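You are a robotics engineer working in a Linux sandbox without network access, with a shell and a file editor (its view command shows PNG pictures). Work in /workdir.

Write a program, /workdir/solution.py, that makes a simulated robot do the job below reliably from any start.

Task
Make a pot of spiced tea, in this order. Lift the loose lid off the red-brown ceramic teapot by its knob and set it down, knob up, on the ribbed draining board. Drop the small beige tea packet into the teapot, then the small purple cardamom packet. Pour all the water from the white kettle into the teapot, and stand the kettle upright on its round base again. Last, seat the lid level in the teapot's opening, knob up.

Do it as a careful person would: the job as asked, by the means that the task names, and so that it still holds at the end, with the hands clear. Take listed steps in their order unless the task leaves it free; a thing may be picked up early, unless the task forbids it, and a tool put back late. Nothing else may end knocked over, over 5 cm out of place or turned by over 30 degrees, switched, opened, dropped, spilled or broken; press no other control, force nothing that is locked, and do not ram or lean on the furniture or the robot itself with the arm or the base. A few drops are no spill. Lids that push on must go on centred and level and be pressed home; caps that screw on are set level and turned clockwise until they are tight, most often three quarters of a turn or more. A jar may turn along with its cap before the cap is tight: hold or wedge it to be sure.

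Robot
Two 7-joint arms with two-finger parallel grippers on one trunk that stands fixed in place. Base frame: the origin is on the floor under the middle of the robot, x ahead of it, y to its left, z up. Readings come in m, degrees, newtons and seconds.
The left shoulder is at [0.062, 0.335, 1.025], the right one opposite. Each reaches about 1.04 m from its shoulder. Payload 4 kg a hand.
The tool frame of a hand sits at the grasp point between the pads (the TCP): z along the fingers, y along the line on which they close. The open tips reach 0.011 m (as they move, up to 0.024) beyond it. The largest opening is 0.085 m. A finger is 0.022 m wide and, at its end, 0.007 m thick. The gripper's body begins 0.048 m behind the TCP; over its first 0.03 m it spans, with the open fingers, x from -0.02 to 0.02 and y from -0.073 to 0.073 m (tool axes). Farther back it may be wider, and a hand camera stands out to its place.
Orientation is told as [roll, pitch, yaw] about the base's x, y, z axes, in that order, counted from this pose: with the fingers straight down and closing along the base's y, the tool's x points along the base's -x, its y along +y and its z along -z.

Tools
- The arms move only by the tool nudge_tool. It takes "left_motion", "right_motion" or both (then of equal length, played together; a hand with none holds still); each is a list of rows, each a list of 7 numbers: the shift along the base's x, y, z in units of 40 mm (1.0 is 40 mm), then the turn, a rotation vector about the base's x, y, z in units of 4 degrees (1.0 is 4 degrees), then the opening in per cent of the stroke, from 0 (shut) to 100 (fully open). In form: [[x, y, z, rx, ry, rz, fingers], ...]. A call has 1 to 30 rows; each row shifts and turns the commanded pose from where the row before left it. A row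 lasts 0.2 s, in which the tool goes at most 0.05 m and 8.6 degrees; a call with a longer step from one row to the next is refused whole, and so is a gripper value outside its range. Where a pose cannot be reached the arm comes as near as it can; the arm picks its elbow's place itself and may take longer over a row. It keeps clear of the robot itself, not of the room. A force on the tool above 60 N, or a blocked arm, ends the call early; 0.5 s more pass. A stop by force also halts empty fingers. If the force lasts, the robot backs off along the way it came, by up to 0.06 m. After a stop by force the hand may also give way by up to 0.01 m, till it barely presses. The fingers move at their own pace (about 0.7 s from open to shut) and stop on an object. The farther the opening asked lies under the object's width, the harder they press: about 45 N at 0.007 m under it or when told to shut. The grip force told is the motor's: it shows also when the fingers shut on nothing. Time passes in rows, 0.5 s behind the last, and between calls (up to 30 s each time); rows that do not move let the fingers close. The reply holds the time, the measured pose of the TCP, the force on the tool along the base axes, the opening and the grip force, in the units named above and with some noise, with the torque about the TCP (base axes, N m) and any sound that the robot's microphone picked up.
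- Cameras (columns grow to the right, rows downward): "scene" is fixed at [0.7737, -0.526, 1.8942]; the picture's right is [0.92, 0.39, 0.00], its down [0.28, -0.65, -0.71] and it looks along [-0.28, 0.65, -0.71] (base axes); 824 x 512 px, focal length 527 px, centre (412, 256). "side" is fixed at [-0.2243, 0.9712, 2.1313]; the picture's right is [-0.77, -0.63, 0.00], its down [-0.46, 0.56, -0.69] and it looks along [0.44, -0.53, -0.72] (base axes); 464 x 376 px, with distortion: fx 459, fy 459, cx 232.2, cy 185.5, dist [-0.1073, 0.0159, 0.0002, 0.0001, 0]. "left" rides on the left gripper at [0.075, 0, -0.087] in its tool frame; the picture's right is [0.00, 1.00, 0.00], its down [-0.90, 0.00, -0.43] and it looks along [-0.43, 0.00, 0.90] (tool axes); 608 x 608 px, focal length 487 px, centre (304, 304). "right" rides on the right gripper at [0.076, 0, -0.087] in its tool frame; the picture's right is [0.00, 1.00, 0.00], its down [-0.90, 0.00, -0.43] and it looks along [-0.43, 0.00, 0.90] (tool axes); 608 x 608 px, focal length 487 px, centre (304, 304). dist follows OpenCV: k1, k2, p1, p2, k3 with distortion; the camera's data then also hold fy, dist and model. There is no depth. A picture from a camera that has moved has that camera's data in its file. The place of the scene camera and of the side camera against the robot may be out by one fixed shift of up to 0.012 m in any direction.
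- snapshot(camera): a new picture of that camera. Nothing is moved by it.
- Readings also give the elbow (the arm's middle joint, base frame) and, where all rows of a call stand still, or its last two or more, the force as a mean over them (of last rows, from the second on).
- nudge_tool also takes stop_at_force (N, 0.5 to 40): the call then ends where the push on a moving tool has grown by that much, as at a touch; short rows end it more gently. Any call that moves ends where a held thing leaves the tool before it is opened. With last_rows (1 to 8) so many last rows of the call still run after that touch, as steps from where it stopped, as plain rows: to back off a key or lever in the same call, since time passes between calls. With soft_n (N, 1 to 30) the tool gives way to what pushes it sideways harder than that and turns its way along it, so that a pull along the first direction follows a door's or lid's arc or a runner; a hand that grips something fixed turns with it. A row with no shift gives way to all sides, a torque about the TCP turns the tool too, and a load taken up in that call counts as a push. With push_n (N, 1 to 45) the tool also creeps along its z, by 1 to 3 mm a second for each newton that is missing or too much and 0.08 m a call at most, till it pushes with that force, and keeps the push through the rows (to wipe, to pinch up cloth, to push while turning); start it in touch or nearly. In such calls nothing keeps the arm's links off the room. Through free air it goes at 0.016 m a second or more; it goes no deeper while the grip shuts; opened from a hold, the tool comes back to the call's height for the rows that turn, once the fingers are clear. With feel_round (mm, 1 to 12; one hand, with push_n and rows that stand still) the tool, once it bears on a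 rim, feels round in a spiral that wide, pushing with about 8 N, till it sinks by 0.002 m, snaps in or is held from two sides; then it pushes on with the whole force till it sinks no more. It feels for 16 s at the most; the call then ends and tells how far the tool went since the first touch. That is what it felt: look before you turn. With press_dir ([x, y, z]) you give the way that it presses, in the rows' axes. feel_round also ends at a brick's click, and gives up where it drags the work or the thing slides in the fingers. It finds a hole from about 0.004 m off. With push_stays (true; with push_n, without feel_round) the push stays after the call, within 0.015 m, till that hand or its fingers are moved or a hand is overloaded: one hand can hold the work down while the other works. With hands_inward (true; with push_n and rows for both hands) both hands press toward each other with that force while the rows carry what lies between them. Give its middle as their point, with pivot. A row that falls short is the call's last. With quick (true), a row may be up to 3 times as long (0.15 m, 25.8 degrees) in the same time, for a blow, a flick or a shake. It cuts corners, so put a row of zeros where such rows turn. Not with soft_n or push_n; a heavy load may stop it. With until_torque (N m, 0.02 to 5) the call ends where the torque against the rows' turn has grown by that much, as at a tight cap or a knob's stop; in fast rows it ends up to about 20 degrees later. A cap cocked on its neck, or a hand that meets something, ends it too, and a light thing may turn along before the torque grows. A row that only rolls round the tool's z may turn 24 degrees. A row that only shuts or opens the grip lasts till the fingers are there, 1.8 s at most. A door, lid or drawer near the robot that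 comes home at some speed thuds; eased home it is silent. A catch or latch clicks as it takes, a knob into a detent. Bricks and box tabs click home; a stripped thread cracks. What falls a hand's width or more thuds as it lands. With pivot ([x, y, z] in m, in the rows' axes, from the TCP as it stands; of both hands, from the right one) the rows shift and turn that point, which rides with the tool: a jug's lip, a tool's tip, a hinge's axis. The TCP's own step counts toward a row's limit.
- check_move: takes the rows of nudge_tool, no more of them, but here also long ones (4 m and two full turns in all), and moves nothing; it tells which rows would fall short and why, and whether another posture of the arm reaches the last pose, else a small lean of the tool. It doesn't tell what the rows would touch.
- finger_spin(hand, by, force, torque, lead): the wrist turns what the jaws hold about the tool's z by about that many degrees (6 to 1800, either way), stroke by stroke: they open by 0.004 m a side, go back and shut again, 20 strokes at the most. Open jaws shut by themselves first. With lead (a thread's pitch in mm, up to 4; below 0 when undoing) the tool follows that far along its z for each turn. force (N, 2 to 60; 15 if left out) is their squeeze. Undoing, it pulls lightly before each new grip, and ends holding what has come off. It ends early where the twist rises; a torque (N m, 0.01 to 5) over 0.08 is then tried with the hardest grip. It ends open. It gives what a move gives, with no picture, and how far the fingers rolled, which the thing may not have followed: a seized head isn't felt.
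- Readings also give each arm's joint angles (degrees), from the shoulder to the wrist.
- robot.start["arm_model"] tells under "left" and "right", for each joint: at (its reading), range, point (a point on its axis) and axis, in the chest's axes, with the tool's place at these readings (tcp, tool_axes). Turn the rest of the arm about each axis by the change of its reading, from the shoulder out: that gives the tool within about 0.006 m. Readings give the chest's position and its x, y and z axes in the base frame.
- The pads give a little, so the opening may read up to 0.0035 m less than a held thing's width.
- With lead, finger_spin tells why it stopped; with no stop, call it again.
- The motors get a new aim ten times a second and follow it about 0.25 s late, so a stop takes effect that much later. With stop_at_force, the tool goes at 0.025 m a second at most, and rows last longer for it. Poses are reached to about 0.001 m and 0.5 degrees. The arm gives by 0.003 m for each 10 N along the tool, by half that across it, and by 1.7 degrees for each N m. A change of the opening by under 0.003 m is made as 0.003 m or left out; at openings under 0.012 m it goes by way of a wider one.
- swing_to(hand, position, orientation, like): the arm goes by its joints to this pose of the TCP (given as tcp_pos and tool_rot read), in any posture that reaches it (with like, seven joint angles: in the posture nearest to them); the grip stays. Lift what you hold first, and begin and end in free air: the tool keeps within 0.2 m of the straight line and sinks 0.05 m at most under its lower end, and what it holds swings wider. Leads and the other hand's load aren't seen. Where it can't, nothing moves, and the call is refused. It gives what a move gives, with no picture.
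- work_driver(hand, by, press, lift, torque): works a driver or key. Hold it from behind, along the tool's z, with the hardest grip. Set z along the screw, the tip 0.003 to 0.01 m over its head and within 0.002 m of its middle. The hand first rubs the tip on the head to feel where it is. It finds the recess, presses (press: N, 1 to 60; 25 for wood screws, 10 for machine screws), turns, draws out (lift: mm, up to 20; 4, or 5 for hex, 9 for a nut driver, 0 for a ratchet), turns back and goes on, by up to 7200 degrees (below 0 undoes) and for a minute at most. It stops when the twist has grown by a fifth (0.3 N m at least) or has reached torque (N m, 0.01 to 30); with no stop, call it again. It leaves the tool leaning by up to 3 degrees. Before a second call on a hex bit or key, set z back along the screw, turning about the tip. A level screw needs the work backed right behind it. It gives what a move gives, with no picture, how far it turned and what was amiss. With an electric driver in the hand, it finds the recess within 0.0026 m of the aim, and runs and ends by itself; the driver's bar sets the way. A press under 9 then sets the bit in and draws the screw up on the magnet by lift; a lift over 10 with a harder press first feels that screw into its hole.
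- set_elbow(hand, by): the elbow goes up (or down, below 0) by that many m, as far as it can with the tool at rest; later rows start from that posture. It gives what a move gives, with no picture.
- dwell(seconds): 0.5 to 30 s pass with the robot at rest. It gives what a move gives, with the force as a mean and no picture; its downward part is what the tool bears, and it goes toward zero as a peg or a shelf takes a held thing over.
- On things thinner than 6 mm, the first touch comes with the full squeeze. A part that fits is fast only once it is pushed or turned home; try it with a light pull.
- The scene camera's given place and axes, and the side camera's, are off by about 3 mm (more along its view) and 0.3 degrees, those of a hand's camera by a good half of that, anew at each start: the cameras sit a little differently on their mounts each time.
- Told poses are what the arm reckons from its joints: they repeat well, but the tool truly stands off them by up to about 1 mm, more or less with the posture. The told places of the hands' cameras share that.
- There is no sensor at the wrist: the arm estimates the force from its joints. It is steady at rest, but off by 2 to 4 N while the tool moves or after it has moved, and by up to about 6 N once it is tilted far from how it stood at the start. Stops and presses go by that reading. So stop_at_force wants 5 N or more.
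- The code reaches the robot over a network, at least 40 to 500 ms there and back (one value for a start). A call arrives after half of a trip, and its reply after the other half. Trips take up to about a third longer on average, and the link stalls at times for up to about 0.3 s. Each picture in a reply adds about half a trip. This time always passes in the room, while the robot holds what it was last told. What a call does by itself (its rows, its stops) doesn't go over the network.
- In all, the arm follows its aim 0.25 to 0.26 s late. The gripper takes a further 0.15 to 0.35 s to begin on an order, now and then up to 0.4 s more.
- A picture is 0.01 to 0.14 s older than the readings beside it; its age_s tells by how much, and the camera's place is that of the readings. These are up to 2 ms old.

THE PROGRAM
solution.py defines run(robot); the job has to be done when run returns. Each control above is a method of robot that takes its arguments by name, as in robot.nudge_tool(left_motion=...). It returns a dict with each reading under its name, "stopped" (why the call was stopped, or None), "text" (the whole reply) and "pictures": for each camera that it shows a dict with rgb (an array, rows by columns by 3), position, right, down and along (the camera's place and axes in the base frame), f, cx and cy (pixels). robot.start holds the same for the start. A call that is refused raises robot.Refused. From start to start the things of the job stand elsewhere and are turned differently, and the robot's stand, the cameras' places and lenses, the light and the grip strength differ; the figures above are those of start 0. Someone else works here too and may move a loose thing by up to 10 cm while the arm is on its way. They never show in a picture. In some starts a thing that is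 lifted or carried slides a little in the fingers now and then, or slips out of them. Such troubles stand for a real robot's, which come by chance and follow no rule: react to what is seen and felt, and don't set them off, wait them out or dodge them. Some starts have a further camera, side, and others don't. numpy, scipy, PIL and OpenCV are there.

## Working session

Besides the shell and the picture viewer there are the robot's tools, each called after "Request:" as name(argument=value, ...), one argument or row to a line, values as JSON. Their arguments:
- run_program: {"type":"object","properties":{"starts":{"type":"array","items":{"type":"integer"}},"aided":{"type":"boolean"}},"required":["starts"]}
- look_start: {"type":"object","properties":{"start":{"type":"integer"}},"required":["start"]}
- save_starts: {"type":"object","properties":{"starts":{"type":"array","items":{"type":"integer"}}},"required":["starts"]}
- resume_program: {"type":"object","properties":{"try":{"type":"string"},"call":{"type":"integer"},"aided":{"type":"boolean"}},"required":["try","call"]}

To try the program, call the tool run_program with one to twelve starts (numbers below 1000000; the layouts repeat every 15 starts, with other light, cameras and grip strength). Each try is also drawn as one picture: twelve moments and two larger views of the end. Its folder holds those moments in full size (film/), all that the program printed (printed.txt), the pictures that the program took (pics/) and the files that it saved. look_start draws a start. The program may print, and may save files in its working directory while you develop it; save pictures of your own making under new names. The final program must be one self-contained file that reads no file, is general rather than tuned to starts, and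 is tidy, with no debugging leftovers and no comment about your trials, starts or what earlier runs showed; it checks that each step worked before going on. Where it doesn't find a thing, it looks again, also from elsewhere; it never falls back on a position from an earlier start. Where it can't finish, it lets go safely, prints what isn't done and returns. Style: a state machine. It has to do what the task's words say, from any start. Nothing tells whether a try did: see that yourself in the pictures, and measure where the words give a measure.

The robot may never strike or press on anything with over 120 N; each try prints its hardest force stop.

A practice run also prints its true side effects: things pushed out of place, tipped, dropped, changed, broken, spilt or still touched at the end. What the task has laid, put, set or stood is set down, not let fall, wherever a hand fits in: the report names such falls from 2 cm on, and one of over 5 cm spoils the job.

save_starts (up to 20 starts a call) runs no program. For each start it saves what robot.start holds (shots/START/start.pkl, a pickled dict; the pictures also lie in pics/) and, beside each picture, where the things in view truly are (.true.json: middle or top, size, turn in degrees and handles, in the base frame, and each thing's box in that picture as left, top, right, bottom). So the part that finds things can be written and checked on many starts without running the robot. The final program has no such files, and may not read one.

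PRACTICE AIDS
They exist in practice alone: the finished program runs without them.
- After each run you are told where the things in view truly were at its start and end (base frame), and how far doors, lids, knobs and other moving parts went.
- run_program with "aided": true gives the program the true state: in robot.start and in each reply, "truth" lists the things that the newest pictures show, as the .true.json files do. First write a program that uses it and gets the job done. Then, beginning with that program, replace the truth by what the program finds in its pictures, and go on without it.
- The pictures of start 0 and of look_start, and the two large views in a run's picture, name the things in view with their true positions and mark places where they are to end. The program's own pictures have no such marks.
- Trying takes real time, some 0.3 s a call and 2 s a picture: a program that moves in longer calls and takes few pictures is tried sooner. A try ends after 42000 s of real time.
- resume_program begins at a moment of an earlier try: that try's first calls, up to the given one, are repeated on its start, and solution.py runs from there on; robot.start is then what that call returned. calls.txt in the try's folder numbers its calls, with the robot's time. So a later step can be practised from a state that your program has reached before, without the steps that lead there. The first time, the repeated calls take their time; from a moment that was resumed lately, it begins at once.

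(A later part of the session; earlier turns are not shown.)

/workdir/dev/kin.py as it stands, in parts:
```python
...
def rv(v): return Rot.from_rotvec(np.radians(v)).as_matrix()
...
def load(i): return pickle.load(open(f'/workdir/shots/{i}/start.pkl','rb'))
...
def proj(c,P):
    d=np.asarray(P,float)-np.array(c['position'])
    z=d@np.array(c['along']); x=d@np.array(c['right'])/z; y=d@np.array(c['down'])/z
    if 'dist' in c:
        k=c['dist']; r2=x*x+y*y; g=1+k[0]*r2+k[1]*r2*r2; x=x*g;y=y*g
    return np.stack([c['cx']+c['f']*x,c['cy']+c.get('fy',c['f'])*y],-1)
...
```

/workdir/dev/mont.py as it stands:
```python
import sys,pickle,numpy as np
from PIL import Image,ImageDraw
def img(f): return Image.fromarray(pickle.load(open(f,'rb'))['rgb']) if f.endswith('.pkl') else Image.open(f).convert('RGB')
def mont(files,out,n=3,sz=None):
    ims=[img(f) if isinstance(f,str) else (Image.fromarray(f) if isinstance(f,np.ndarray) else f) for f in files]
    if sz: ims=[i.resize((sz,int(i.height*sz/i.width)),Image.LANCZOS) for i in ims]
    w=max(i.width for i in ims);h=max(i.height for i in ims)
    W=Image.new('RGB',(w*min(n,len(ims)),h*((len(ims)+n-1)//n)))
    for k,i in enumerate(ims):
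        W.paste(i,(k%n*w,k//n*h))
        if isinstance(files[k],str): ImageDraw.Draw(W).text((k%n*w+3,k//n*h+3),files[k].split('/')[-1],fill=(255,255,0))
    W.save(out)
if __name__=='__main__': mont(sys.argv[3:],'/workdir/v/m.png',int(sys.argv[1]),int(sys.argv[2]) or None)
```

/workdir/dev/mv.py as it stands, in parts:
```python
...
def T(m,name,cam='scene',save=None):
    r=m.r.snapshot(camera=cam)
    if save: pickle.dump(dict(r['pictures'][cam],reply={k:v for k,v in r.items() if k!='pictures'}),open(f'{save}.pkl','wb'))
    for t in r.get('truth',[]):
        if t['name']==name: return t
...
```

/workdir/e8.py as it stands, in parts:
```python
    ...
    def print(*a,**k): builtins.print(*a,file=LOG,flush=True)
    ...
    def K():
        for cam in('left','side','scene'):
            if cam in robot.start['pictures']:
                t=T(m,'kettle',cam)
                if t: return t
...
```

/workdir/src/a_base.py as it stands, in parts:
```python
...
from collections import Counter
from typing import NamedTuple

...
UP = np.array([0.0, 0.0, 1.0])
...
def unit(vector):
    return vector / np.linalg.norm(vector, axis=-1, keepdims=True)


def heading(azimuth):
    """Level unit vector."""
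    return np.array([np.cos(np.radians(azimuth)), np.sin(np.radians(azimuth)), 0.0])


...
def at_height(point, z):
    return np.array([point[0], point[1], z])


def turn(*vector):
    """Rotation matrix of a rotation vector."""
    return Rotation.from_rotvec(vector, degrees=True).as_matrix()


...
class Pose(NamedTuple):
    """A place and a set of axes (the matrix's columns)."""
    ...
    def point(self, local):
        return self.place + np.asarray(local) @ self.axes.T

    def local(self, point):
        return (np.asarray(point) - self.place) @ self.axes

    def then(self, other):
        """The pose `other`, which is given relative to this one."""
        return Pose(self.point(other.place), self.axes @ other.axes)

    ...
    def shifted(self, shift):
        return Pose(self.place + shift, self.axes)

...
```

View /workdir/v/m1.png

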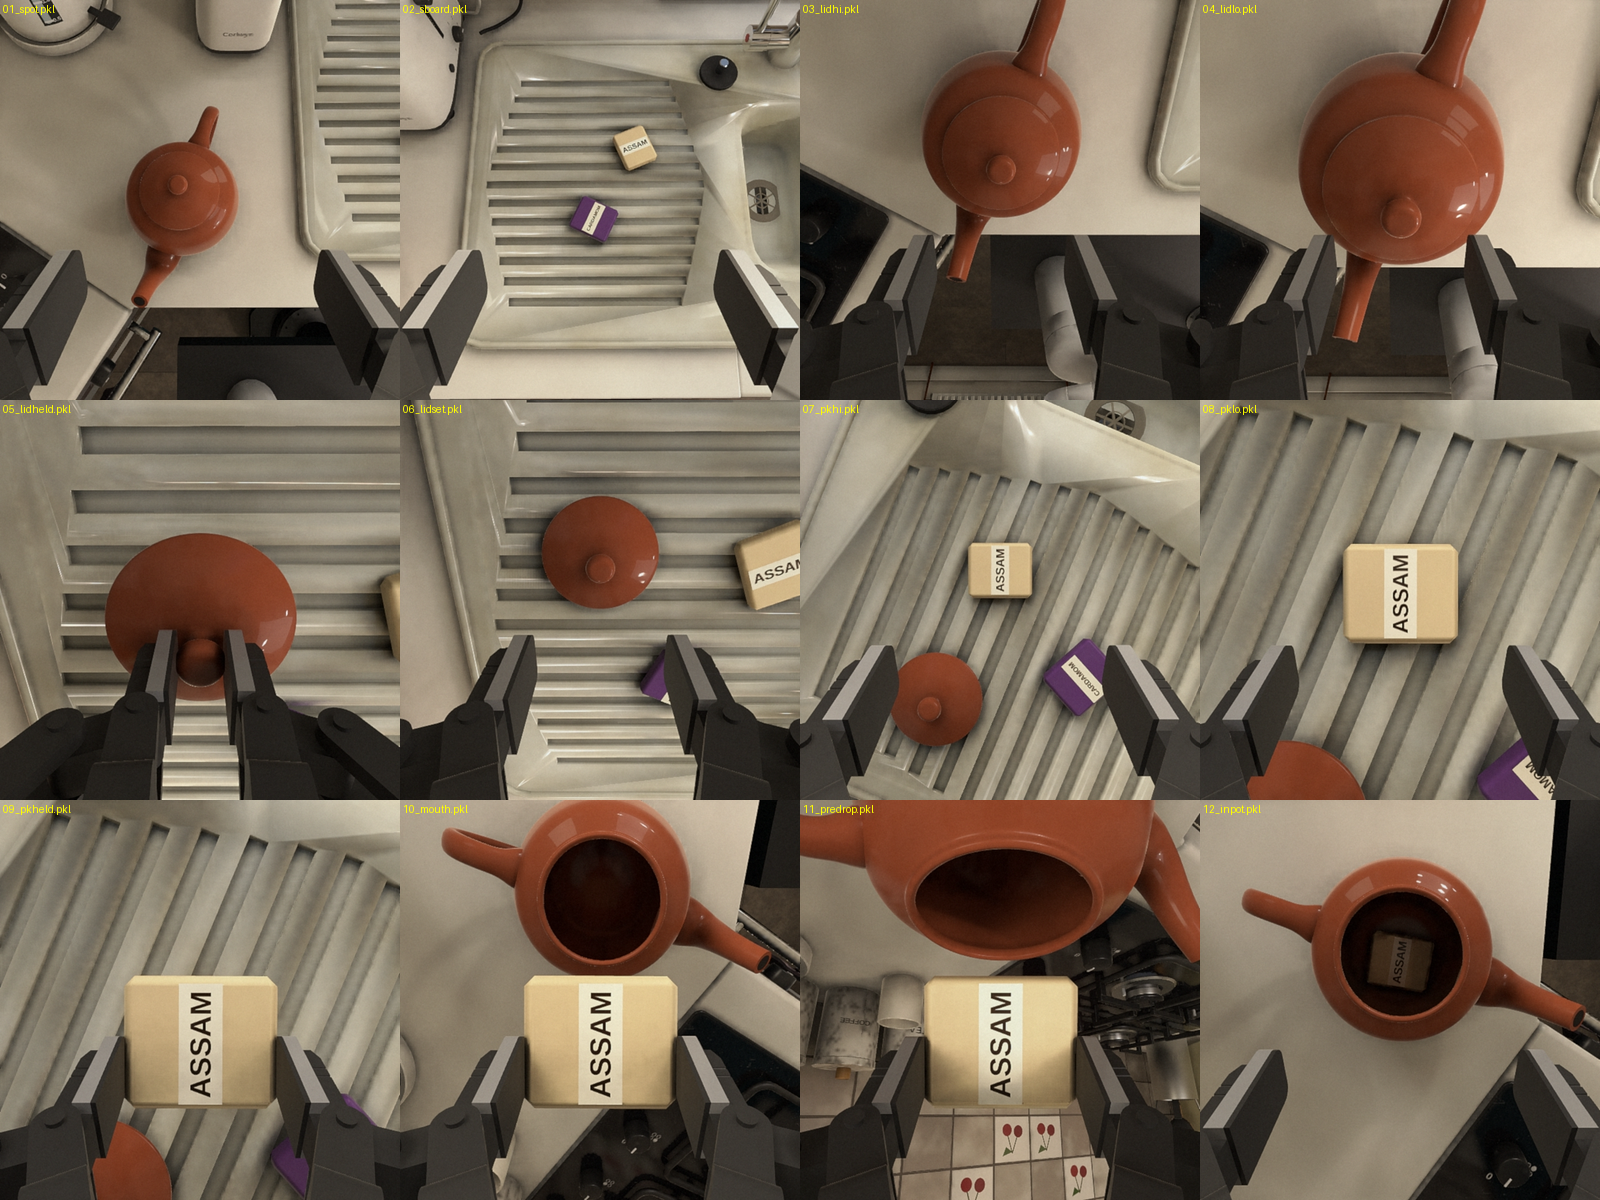

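View /workdir/v/m.png

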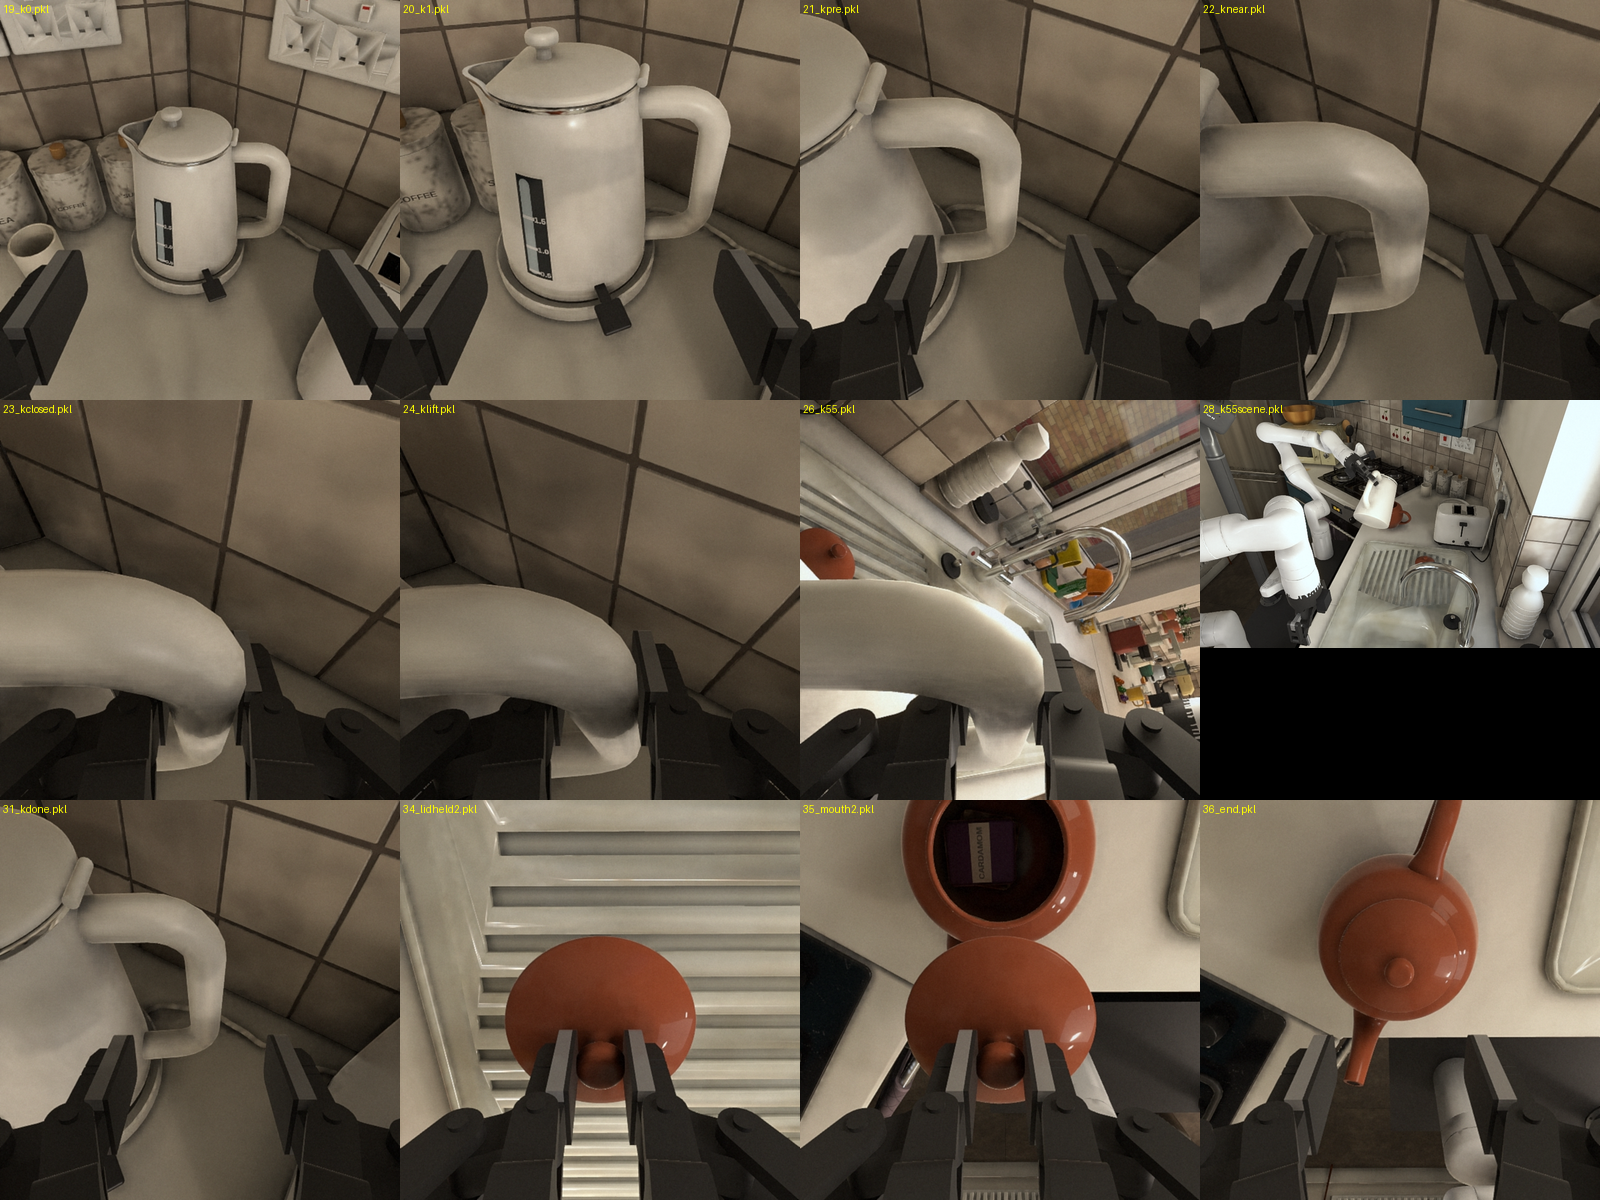

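```bash
cd /workdir; cat > dev/data.py <<'E'
import glob,pickle,numpy as np
def shots(tag,runs='runs/00[89]_*'):
    for f in sorted(glob.glob(f'/workdir/{runs}/[0-9][0-9]_{tag}.pkl')):
        d=pickle.load(open(f,'rb')); d['name']=f.split('start')[-1][:-4]; yield d
E
cat > t13.py <<'E'
import sys;sys.path.insert(0,'dev')
from data import *;from rect import *;from mont import mont
import cv2
d=next(shots('k1'));print({k:{a:b for a,b in v.items() if a not in('name','box')} for k,v in d['truth'].items()})
ims=[]
for d in list(shots('k1'))[2:4]+list(shots('k0'))[2:3]:
    t=d['truth']['kettle'];K=rv([0,0,t['yaw']]);O=np.array(t['centre'])-K@[.032,0,.098]
    az=np.radians(np.arange(-140,-30,.2));z=np.arange(.21,-.02,-.0003)
    r=.078-.02*z/.196
    P=np.stack([r[:,None]*np.cos(az),r[:,None]*np.sin(az),z[:,None]+0*az],-1)@K.T+O
    uv=(proj(d,P)-.5).astype(np.float32);im=cv2.remap(d['rgb'],uv[...,0],uv[...,1],cv2.INTER_CUBIC)
    for a in range(-140,-30,10): x=int((a+140)/.2);cv2.line(im,(x,0),(x,800),(0,255,255));cv2.putText(im,str(a),(x,12),0,.4,(255,255,0))
    for zz in range(0,210,20): y=int((.21-zz/1000)/.0003);cv2.line(im,(0,y),(800,y),(0,255,255));cv2.putText(im,str(zz),(0,y),0,.4,(255,255,0))
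    ims.append(im)
mont(ims,'v/m.png',3)
E
python3 t13.py
```

```text
{'teapot lid': {'centre': [0.499, 0.21, 0.938], 'size': [0.086, 0.086, 0.04], 'yaw': -37.0, 'tilt': 0, 'foot_top_z': [0.918, 0.958], 'handles': [[0.499, 0.21, 0.954]]}, 'draining board': {'top': [0.6, 0.135, 0.918], 'size': [0.38, 0.33], 'yaw': 0.0}, 'assam packet': {'centre': [0.464, 0.469, 0.925], 'size': [0.05, 0.058, 0.014], 'yaw': 84.0, 'tilt': 0, 'foot_top_z': [0.918, 0.932]}, 'teapot': {'centre': [0.46, 0.462, 0.969], 'size': [0.253, 0.14, 0.119], 'yaw': -37.0, 'tilt': 0, 'foot_top_z': [0.91, 1.029], 'handles': [[0.557, 0.39, 0.978]]}, 'cardamom packet': {'centre': [0.473, 0.462, 0.939], 'size': [0.05, 0.058, 0.014], 'yaw': 164.0, 'tilt': 0, 'foot_top_z': [0.932, 0.946]}, 'kettle': {'centre': [0.79, 0.673, 1.024], 'size': [0.219, 0.156, 0.196], 'yaw': -60.0, 'tilt': 0, 'foot_top_z': [0.926, 1.122], 'handles': [[0.837, 0.592, 1.039]]}, 'tap spout': {'centre': [0.736, -0.161, 1.179], 'handles': [[0.719, -0.158, 1.255]], 'moves': 'turns', 'axis': [0.0, 0.0, 1.0], 'pivot': [0.813, -0.17, 0.996], 'now': 0.0, 'shut_open': [0.0, 72.0]}, 'gas hob front left knob': {'centre': [0.334, 0.715, 0.93], 'handles': [[0.334, 0.715, 0.933]], 'moves': 'turns', 'axis': [0.0, 0.0, -1.0], 'pivot': [0.334, 0.715, 0.916], 'now': 0.0, 'shut_open': [0.0, 160.0]}, 'kettle switch': {'centre': [0.718, 0.604, 0.948], 'handles': [[0.716, 0.6, 0.952]], 'moves': 'turns', 'axis': [0.87, -0.5, 0.0], 'pivot': [0.738, 0.638, 0.948], 'now': 0.0, 'shut_open': [0.0, 14.0]}, 'toaster lever': {'centre': [0.805, 0.389, 1.032], 'handles': [[0.805, 0.342, 1.057]], 'moves': 'slides', 'axis': [0.0, 0.0, -1.0], 'now': -0.0, 'shut_open': [0.0, 0.068]}, 'toaster': {'centre': [0.805, 0.417, 0.995], 'size': [0.245, 0.12, 0.17], 'yaw': 0.0, 'tilt':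 0, 'foot_top_z': [0.91, 1.081]}, 'kettle lid': {'centre': [0.777, 0.698, 1.125], 'handles': [[0.768, 0.712, 1.148]], 'moves': 'turns', 'axis': [0.87, 0.5, 0.0], 'pivot': [0.805, 0.647, 1.125], 'now': -0.0, 'shut_open': [0.0, 82.0]}, 'corner cupboard drawer': {'centre': [0.517, 0.255, 0.796], 'handles': [[0.297, 0.25, 0.812]], 'moves': 'slides', 'axis': [-1.0, 0.0, 0.0], 'now': 0.0, 'shut_open': [0.0, 0.39]}, 'gas hob back left knob': {'centre': [0.397, 0.814, 0.93], 'handles': [[0.397, 0.814, 0.933]], 'moves': 'turns', 'axis': [0.0, 0.0, -1.0], 'pivot': [0.397, 0.814, 0.916], 'now': 0.0, 'shut_open': [0.0, 160.0]}, 'toaster browning dial': {'centre': [0.835, 0.352, 0.944], 'handles': [[0.835, 0.351, 0.944]], 'moves': 'turns', 'axis': [0.0, 1.0, 0.0], 'pivot': [0.835, 0.358, 0.944], 'now': 100.0, 'shut_open': [0.0, 250.0]}, 'oven temperature dial': {'centre': [0.191, 0.626, 0.812], 'handles': [[0.19, 0.624, 0.812]], 'moves': 'turns', 'axis': [0.54, 0.84, 0.0], 'pivot': [0.197, 0.636, 0.812], 'now': 0.0, 'shut_open': [0.0, 260.0]}, 'sink plug': {'centre': [0.78, -0.06, 0.933], 'size': [0.06, 0.06, 0.03], 'yaw': 0.0, 'tilt': 0, 'foot_top_z': [0.918, 0.948]}, 'toaster cord': {'centre': [0.908, 0.27, 1.014], 'corners': [[0.855, 0.327, 0.922], [0.855, 0.327, 0.922], [0.919, 0.252, 0.997], [0.921, 0.271, 1.168]], 'top_z': 1.168}, 'hot tap': {'centre': [0.813, -0.105, 0.966], 'handles': [[0.813, -0.099, 1.025]], 'moves': 'turns', 'axis': [0.0, -1.0, 0.0], 'pivot': [0.813, -0.119, 0.96], 'now': 0.0, 'shut_open': [0.0, 80.0]}, 'toaster plug': {'centre': [0.921, 0.271, 1.2], 'size': [0.046, 0.044, 0.022], 'yaw': -90.0, 'tilt': 90, 'foot_top_z': [1.178, 1.222]}, 'toaster cancel button': {'centre': [0.775, 0.355, 0.944], 'handles': [[0.775, 0.354, 0.944]], 'moves': 'slides', 'axis':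 [0.0, 1.0, 0.0], 'now': -0.0, 'shut_open': [0.0, 0.002]}, 'kettle plug': {'centre': [0.921, 0.339, 1.2], 'size': [0.046, 0.044, 0.022], 'yaw': -90.0, 'tilt': 90, 'foot_top_z': [1.178, 1.222]}, 'drainer socket second switch': {'centre': [0.932, 0.271, 1.241], 'handles': [[0.928, 0.271, 1.239]], 'moves': 'turns', 'axis': [0.0, -1.0, 0.0], 'pivot': [0.933, 0.271, 1.241], 'now': 20.0, 'shut_open': [0.0, 20.0]}, 'drainer socket first switch': {'centre': [0.932, 0.339, 1.241], 'handles': [[0.928, 0.339, 1.239]], 'moves': 'turns', 'axis': [0.0, -1.0, 0.0], 'pivot': [0.933, 0.339, 1.241], 'now': 20.0, 'shut_open': [0.0, 20.0]}, 'kettle cord': {'centre': [0.902, 0.436, 0.971], 'corners': [[0.864, 0.672, 0.921], [0.858, 0.675, 0.917], [0.905, 0.32, 0.97], [0.907, 0.32, 1.006]], 'top_z': 1.168}, 'salt pot': {'centre': [0.602, 0.837, 0.945], 'size': [0.064, 0.064, 0.07], 'yaw': -33.0, 'tilt': 0, 'foot_top_z': [0.91, 0.98]}, 'kettle base': {'centre': [0.774, 0.701, 0.921], 'size': [0.179, 0.179, 0.023], 'yaw': -60.0, 'tilt': 0, 'foot_top_z': [0.91, 0.933]}, 'cold tap': {'centre': [0.813, -0.235, 0.966], 'handles': [[0.813, -0.241, 1.025]], 'moves': 'turns', 'axis': [0.0, -1.0, 0.0], 'pivot': [0.813, -0.221, 0.96], 'now': 0.0, 'shut_open': [0.0, 80.0]}, 'sugar caddy lid': {'centre': [0.792, 0.846, 1.04], 'size': [0.094, 0.094, 0.03], 'yaw': -33.0, 'tilt': 0, 'foot_top_z': [1.025, 1.055]}, 'coffee caddy lid': {'centre': [0.706, 0.901, 1.04], 'size': [0.094, 0.094, 0.03], 'yaw': -33.0, 'tilt': 0, 'foot_top_z': [1.025, 1.055]}}
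```

View /workdir/v/m.png

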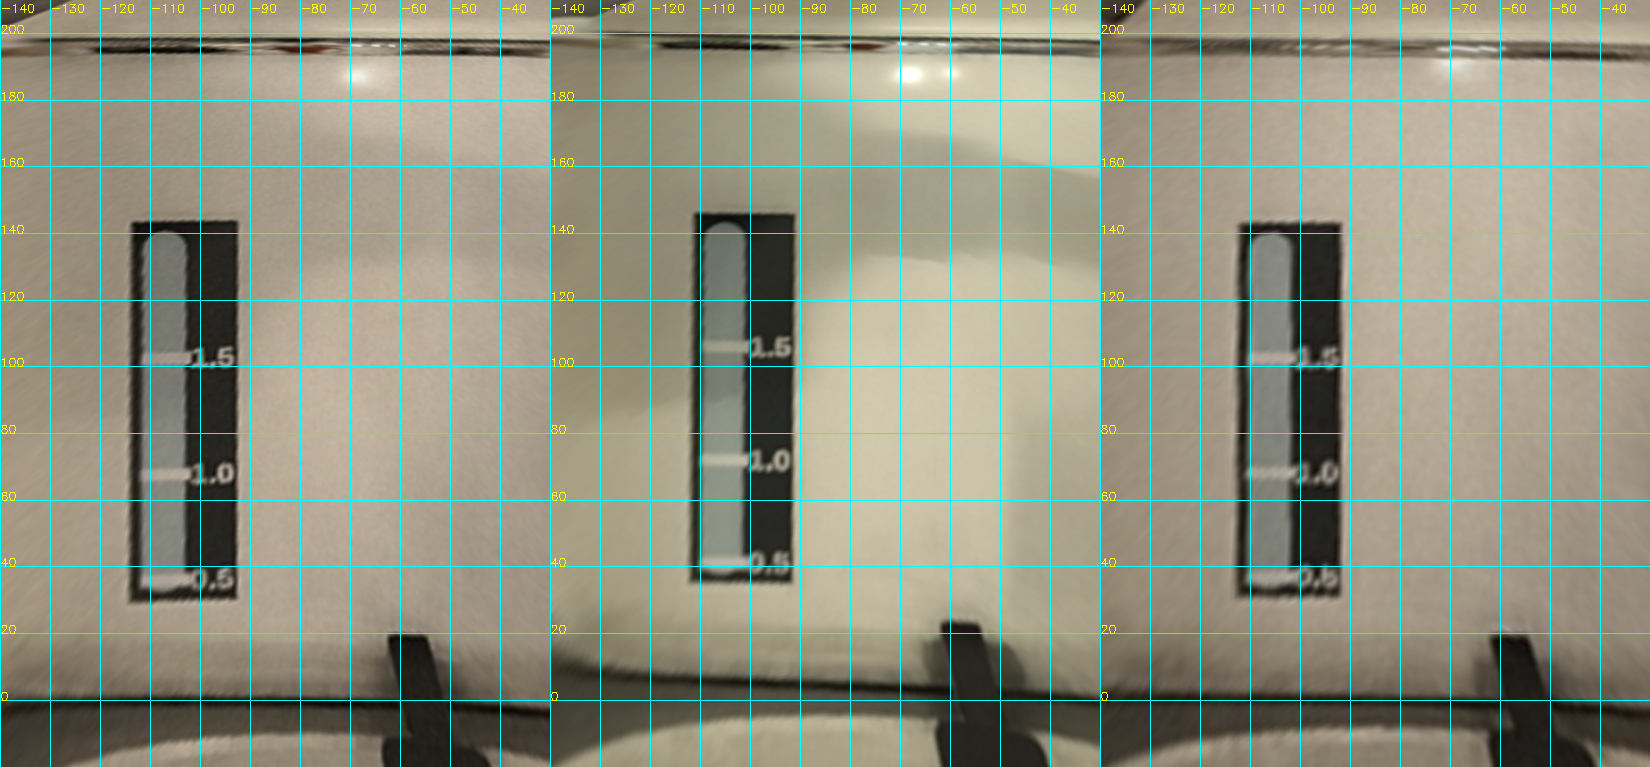

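```bash
cd /workdir; cat > src/c_pic.py <<'E'
# ---------------------------------------------------------------------------- pictures


class Picture:
    """A camera's picture with its geometry and its colours."""

    def __init__(self, data):
        self.eye = np.array(data["position"], float)
        self.axes = np.array([data["right"], data["down"], data["along"]], float).T
        self.focal = np.array([data["f"], data.get("fy", data["f"])], float)
        self.centre = np.array([data["cx"], data["cy"]], float) - 0.5
        self.distortion = data.get("dist", (0.0, 0.0))[:2]
        rgb = cv2.GaussianBlur(np.asarray(data["rgb"], np.float32), (0, 0), 0.9)
        grey = rgb.mean(axis=2)
        self.size = np.array(grey.shape[::-1])
        self.clear = np.ones(grey.shape, np.uint8)

        # Colours are log ratios against the pale surroundings, which takes out light and cast.
        logs = np.log(rgb + 4.0)
        tint = logs[..., :2] - logs[..., 1:]
        pale = (grey >= 0.8 * np.percentile(grey, 70)) & (np.abs(tint).max(axis=2) < 0.35)
        if pale.any():
            tint -= np.median(tint[pale], axis=0)
        white = np.median(grey[pale]) if pale.any() else grey.max()
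        red, yellow = tint[..., 0], tint[..., 1]
        light = np.log((grey + 8.0) / (white + 8.0))
        self.masks = {
            "red": (red > 0.42) & (yellow > 0.0) & (rgb[..., 0] > 22),
            "purple": (red > 0.15) & (yellow < -0.3) & (light > -2.3),
            "beige": ((red + 2 * yellow > 0.25) & (yellow > 0.08) & (red < 0.27) & (red < yellow + 0.03)
                      & (light > -0.55)),
        }
        self.layers = {
            "light": light,
            "dark": -light,
            "red": np.clip(red, 0.0, 0.55) * np.clip(1 + 4 * yellow, 0.0, 1.0),
            "purple": np.clip(-yellow, 0.0, 0.55),
            "beige": 2 * np.clip(yellow + red / 2, 0.0, 0.22) * np.clip(2.5 - 5 * red, 0.0, 1.0),
        }

    def _stretch(self, plane):
        square = (plane ** 2).sum(axis=-1, keepdims=True)
        return 1 + self.distortion[0] * square + self.distortion[1] * square ** 2

    def pixels(self, points):
        seen = (np.asarray(points) - self.eye) @ self.axes
        plane = seen[..., :2] / np.maximum(seen[..., 2:], 1e-3)
        return self.centre + self.focal * plane * self._stretch(np.clip(plane, -1.5, 1.5))

    def rays(self, pixels):
        plane = bent = (np.asarray(pixels, float) - self.centre) / self.focal
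        for _ in range(6):
            plane = bent / self._stretch(plane)
        return unit(np.concatenate([plane, np.ones_like(plane[..., :1])], axis=-1) @ self.axes.T)

    def on_level(self, pixels, z):
        """Where the pixels' rays meet the height z."""
        rays = self.rays(pixels)
        return self.eye + rays * (z - self.eye[2]) / np.minimum(rays[..., 2:], -1e-3)

    def read(self, layer, pixels, outside=0.0):
        return map_coordinates(layer, [pixels[..., 1], pixels[..., 0]], np.float32, 1, cval=outside)

    def shows(self, pixels):
        return self.read(self.clear, pixels) > 0.5

    def stencil(self, points, margin=0):
        """The pixels that a convex thing covers."""
        covered = np.zeros_like(self.clear)
        corners = np.clip(self.pixels(points), -9999, 9999).round().astype(np.int32)
        cv2.fillConvexPoly(covered, cv2.convexHull(corners), 1)
        return cv2.dilate(covered, np.ones((2 * margin + 1,) * 2, np.uint8)) > 0

    def hide(self, points, margin=5):
        """Leaves out of account what a convex thing covers."""
        self.clear[self.stencil(points, margin)] = 0

    def mask(self, colour):
        found = (self.masks[colour] & (self.clear > 0)).astype(np.uint8)
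        return cv2.morphologyEx(found, cv2.MORPH_OPEN, np.ones((3, 3), np.uint8))

    def flat_view(self, layer, plane, half, step):
        """A layer as it lies on a plane, and the place of each of its cells."""
        ticks = np.arange(-half, half, step)
        places = plane.point(np.stack(np.meshgrid(ticks, ticks, [0.0], indexing="ij"), axis=-1)[:, :, 0])
        return self.read(layer, self.pixels(places)), places


E
cat > src/d_fit.py <<'E'
# ---------------------------------------------------------------------------- outline fitting


def ring(radius, z, first=0.0, last=360.0, count=61):
    angles = np.radians(np.linspace(first, last, count))
    return np.stack([radius * np.cos(angles), radius * np.sin(angles), np.full(count, z)], axis=1)


def lathed(*profile):
    """Points on a round body with this profile of (radius, height)."""
    return np.vstack([ring(radius, z) for radius, z in profile])


def box(xs, ys, zs):
    return np.array([(x, y, z) for x in xs for y in ys for z in zs], float)


def spaced(line, count):
    """Evenly spread points on a line of corners, and its direction at each."""
    lengths = np.concatenate([[0.0], np.cumsum(np.linalg.norm(np.diff(line, axis=0), axis=1))])
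    marks = (np.arange(count) + 0.5) / count * lengths[-1]
    before = np.searchsorted(lengths, marks) - 1
    directions = unit(line[before + 1] - line[before])
    return line[before] + directions * (marks - lengths[before])[:, None], directions


class Solid(NamedTuple):
    """A convex part that has more of `layer` than what lies behind it (None: any contrast)."""
    points: np.ndarray
    layer: Optional[str]
    count: int = 80

    def outline(self, eye):
        """Points of the outline as seen from `eye`, and the outward direction at each."""
        ahead = unit(self.points.mean(axis=0) - eye)
        across = unit(np.cross(ahead, np.eye(3)[np.abs(ahead).argmin()]))
        seen = (self.points - eye) @ np.column_stack([across, np.cross(ahead, across), ahead])
        flat = 1000 * seen[:, :2] / np.maximum(seen[:, 2:], 1e-3)
        corners = cv2.convexHull(flat.astype(np.float32), returnPoints=False)[:, 0]
        points, directions = spaced(self.points[np.append(corners, corners[0])], self.count)
        return points, unit(np.cross(directions, points - eye))


class Tube(NamedTuple):
    """A bent round bar, given by its centre line."""
    points: np.ndarray
    radius: float
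    layer: Optional[str]
    count: int = 40

    def outline(self, eye):
        centres, directions = spaced(self.points, self.count)
        outward = unit(np.cross(directions, centres - eye))
        return (np.vstack([centres + self.radius * outward, centres - self.radius * outward]),
                np.vstack([outward, -outward]))


class Fit(NamedTuple):
    pose: Pose
    support: float  # share of the outline in view that has an edge on it
    seen: float     # share of the outline that is in view


def outline_in(picture, part, pose):
    """A part's outline: its points in the thing's frame, their pixels and the outward normals."""
    points, outward = part.outline(pose.local(picture.eye))
    pixels = picture.pixels(pose.point(points))
    return points, pixels, unit(picture.pixels(pose.point(points + 1e-4 * outward)) - pixels)


def find_edges(picture, part, pixels, normals, reach):
    """The clearest edge along each normal: how many pixels out it lies, and whether there is one."""
    steps = np.arange(-reach - 2.0, reach + 2.5)
    samples = pixels[:, None] + normals[:, None] * steps[:, None]
    along = normals[:, None, ::-1] * (1, -1)
    layer = picture.layers[part.layer or "light"]
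    profile = np.mean([picture.read(layer, samples + k * along, np.nan) for k in (-1.5, 0, 1.5)], axis=0)
    profile[~picture.shows(samples)] = np.nan
    fall = np.nan_to_num(profile[:, :-2] - profile[:, 2:])
    fall = fall if part.layer else np.abs(fall)
    rows = np.arange(len(fall))
    peaks = (fall[:, 1:-1] >= fall[:, :-2]) & (fall[:, 1:-1] >= fall[:, 2:])
    nearness = 1 - 0.5 * (steps[2:-2] / reach) ** 2
    best = (np.minimum(fall[:, 1:-1], 0.3) * nearness * peaks).argmax(axis=1)
    left, top, right = (fall[rows, best + k] for k in range(3))
    between = (left - right) / np.minimum(2 * (left - 2 * top + right), -1e-6)
    return steps[2 + best] + np.clip(between, -0.5, 0.5), (top > 0.04) & peaks[rows, best]


def varied(pose, change):
    """The pose shifted along and turned about its own axes."""
    return pose.then(Pose(change[:3], turn(*change[3:])))


def fit_outline(pictures, parts, guess, slack, reaches=(16, 10, 6, 4, 3)):
    """Moves a thing's model from `guess` until its outline lies on the pictures' edges.

    `slack` is how far the guess may be out, along and about the thing's own axes.
    """
    slack, amounts = np.array(slack, float), np.zeros(6)
    for reach in reaches:
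        pose = varied(guess, amounts * slack)
        probes = [varied(guess, (amounts + 0.01 * step) * slack) for step in np.eye(6)]
        slopes, gaps, shown = [], [], []
        for picture in pictures:
            for part in parts:
                points, pixels, normals = outline_in(picture, part, pose)
                gap, found = find_edges(picture, part, pixels, normals, reach)
                moved = np.array([picture.pixels(probe.point(points)) for probe in probes]) - pixels
                slopes.append(((moved * normals).sum(axis=2).T / 0.01)[found])
                gaps.append(gap[found])
                shown.append(picture.shows(pixels))
        slopes, gaps, shown = np.vstack(slopes), np.concatenate(gaps), np.concatenate(shown)
        step = np.zeros(6)
        for scale in np.geomspace(reach, max(1.0, reach / 6), 6):
            weights = 0.1 / (1 + ((gaps - slopes @ step) / scale) ** 2) ** 2
            weighted = slopes.T * weights
            step = np.linalg.solve(weighted @ slopes + np.eye(6), weighted @ gaps - amounts)
        amounts += step
    on_edge = (np.abs(gaps - slopes @ step) < 1.6).sum()
    return Fit(varied(guess, amounts * slack), on_edge / max(shown.sum(), 1), shown.mean())


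E
sed -i 's/^from typing import NamedTuple/from typing import NamedTuple, Optional/; /least_squares/d' src/a_base.py
cat > src/e_things.py <<'E'
# ---------------------------------------------------------------------------- the things

COUNTER = 0.910
BOARD = COUNTER + 0.008

# Teapot: origin under its middle, x toward the spout.
RIM = 0.119
POT_BODY = Solid(lathed((0.050, 0.008), (0.062, 0.025), (0.0685, 0.042), (0.070, 0.056), (0.0692, 0.068),
                        (0.0665, 0.081), (0.060, 0.097), (0.043, 0.117)), "red", 120)
POT_MOUTH = Solid(ring(0.0383, RIM), "dark")
LID_DISC = Solid(lathed((0.0428, 0.0106), (0.040, 0.0135), (0.02, 0.022)), "red")
E
cat > dev/lib.py <<'E'
import glob,sys,pickle
sys.path.insert(0,'/workdir/dev')
exec(''.join(open(f).read() for f in sorted(glob.glob('/workdir/src/[a-z]_*.py'))))
from data import shots
from mont import mont
np.set_printoptions(precision=1,suppress=True,linewidth=200)
def reach_(w): return .024-.057*(1-np.sqrt(1-(w/.114-.1045)**2))
def pic(d,hand=True):
    p=Picture(d)
    if hand and 'dist' not in d and d['rgb'].shape[1]==608:
        t=Pose(d['p'],d['R']);w=d['w'];r=reach_(w)
        for s in(1,-1):
            p.hide(t.point(np.vstack([box((-.012,.012),(s*w/2,s*(w/2+.009)),(r,r-.04)),])))
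            p.hide(t.point(np.vstack([box((-.019,.019),(s*w/2,s*(w/2+.024)),(r-.04,)),box((-.02,.02),(s*.01,s*.073),(-.05,))])))
    return p
def draw(d,p,parts,pose,im=None,col=(0,255,0)):
    if im is None:
        im=d['rgb'].copy();im[p.clear==0]=im[p.clear==0]//2+np.array([0,0,70],np.uint8)
    for part in parts:
        pts,px,n=outline_in(p,part,pose);g,f=find_edges(p,part,px,n,3)
        for q,gg,ff in zip(px,g,f): cv2.circle(im,tuple(np.clip(q,-99,999).round().astype(int)),1,col if ff and abs(gg)<1.6 else (255,0,255),-1)
    return im
def true_pot(d):
    t=d['truth']['teapot'];return Pose(at_height(np.array(t['centre'])+.0038*heading(t['yaw']),t['foot_top_z'][0]),turn(0,0,t['yaw']+180))
def true_kettle(d):
    t=d['truth']['kettle'];K=turn(0,0,t['yaw']);return Pose(np.array(t['centre'])-K@[.032,0,.098],K)
def true_lid(d):
    t=d['truth']['teapot lid'];return Pose(np.array(t['centre'])-UP*.02,np.eye(3))
def true_packet(d,n):
    t=d['truth'][n];return Pose(np.array(t['centre']),turn(0,0,t['yaw']))
E
cat > t14.py <<'E'
exec(open('dev/lib.py').read())
rng=np.random.default_rng(0);ims=[]
for tag,parts in(('spot',[POT_BODY]),('lidhi',[POT_BODY]),('mouth',[POT_BODY,POT_MOUTH]),('inpot',[POT_BODY,POT_MOUTH]),('inpot',[POT_MOUTH]),('predrop',[POT_BODY,POT_MOUTH]),('mouth2',[POT_BODY,POT_MOUTH])):
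    E=[];S=[]
    for d in shots(tag):
        if tag=='lidhi' and int(d['name'].split('/')[1][:2])>10: continue
        p=pic(d);T=true_pot(d);g=T.shifted(np.r_[rng.normal(0,.003,2),0])
        f=fit_outline([p],parts,g,(.02,.02,0,0,0,0));f2=fit_outline([p],parts,g,(.02,.02,.02,0,0,0))
        E.append(np.r_[(f.pose.place-T.place)[:2],f2.pose.place-T.place]*1000);S.append((f.support,f.seen,f2.support))
    ims.append(draw(d,p,parts,f.pose))
    E=np.array(E);print(tag,len(E),'mean',E.mean(0),'sd',E.std(0),'max',abs(E).max(0),'sup',np.min(S,0)*100,np.mean(S,0)*100)
mont(ims,'v/m.png',4,400)
E
time python3 t14.py
```

```text
spot 10 mean [ 1.2 -0.6  1.1 -0.6  1. ] sd [1.3 1.7 1.3 1.8 2.9] max [3.4 3.2 3.6 3.4 6.5] sup [ 54.2 100.   64.2] [ 71.3 100.   75.9]
lidhi 10 mean [-1.2 -0.9  0.5 -0.4  4.1] sd [1.4 1.8 1.4 1.5 2.7] max [3.4 3.3 2.6 3.1 7.9] sup [ 32.5 100.   65. ] [ 58.9 100.   75.8]
mouth 14 mean [ 0.3 -0.6  0.3 -0.9  0. ] sd [1.3 2.  1.2 2.  2.8] max [3.  6.  2.8 5.5 4.6] sup [34.  92.5 34.5] [52.9 95.2 62.3]
inpot 14 mean [ 0.1 -0.6  0.3 -0.8 -0.1] sd [1.5 1.  1.4 1.4 2.9] max [3.  2.5 3.1 3.7 4.7] sup [39.5 63.  81.8] [65.5 89.9 89.1]
inpot 14 mean [ 0.3 -0.9  0.3 -1.  -0.9] sd [1.5 1.1 1.3 1.3 2.7] max [3.2 3.  2.9 3.1 4.9] sup [46.2 66.2 65. ] [79.  90.9 97. ]
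predrop 14 mean [-0.3 -1.8  0.3 -5.5  2.6] sd [1.4 2.  1.2 4.2 3. ] max [ 3.6  4.6  3.2 10.9  6.5] sup [27.4 71.5 21.2] [39.  72.6 44.1]
mouth2 4 mean [ 1.1 -0.3  1.  -0.  -0.3] sd [0.4 0.4 0.2 0.5 2.7] max [1.6 0.6 1.2 0.6 4.9] sup [56.1 69.5 80.1] [76.6 70.2 83.7]
real	0m5.145s
user	0m5.067s
sys	0m0.172s
```

View /workdir/v/m.png

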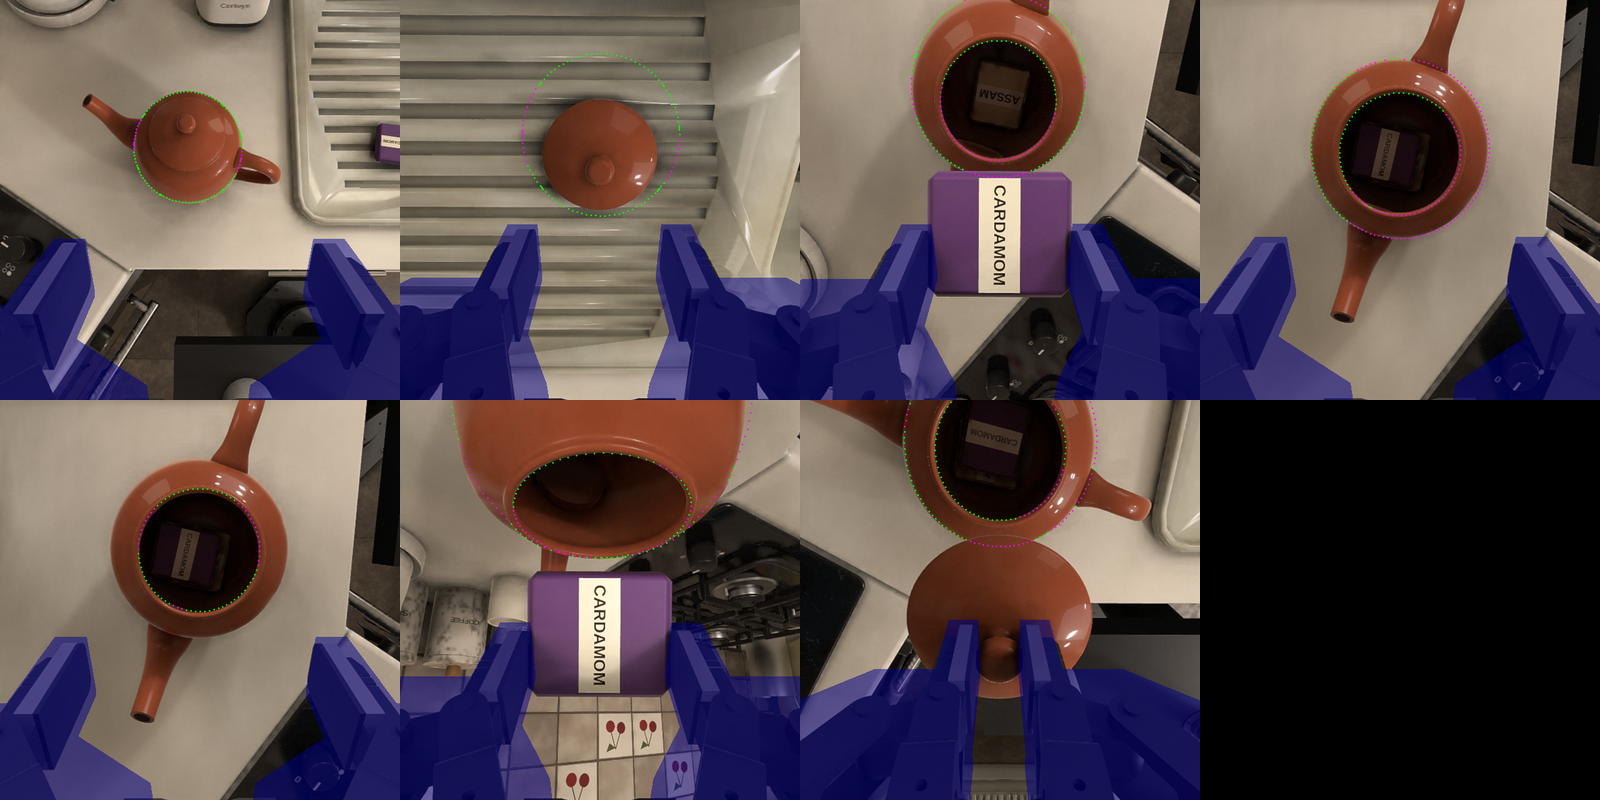

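```bash
cd /workdir; cat > t15.py <<'E'
exec(open('dev/lib.py').read())
ims=[]
for d in list(shots('sboard'))[:3]:
    p=Picture(d);t=Pose(d['p'],d['R']);w=d['w'];r=reach_(w)
    im=cv2.resize(d['rgb'][360:608,:],None,fx=2.6,fy=2.6,interpolation=cv2.INTER_CUBIC)
    for s in(1,-1):
        for q in p.pixels(t.point(box((-.011,.011),(s*w/2,s*(w/2+.007)),(r,r-.0375)))):
            cv2.circle(im,tuple((((q+.5)-[0,360])*2.6).astype(int)),3,(0,255,0),-1)
    ims.append(im[:420]);print(d['name'],w,r,t.local(p.eye)*1000)
mont(ims,'v/m.png',1)
E
python3 t15.py
```

```text
1/02_sboard 0.085 0.010744400873140332 [ 74.8   0.7 -88.5]
6/02_sboard 0.0851 0.01070258296428256 [ 75.3   1.3 -88.2]
20/02_sboard 0.0851 0.01070258296428256 [ 76.    0.9 -88.3]
```

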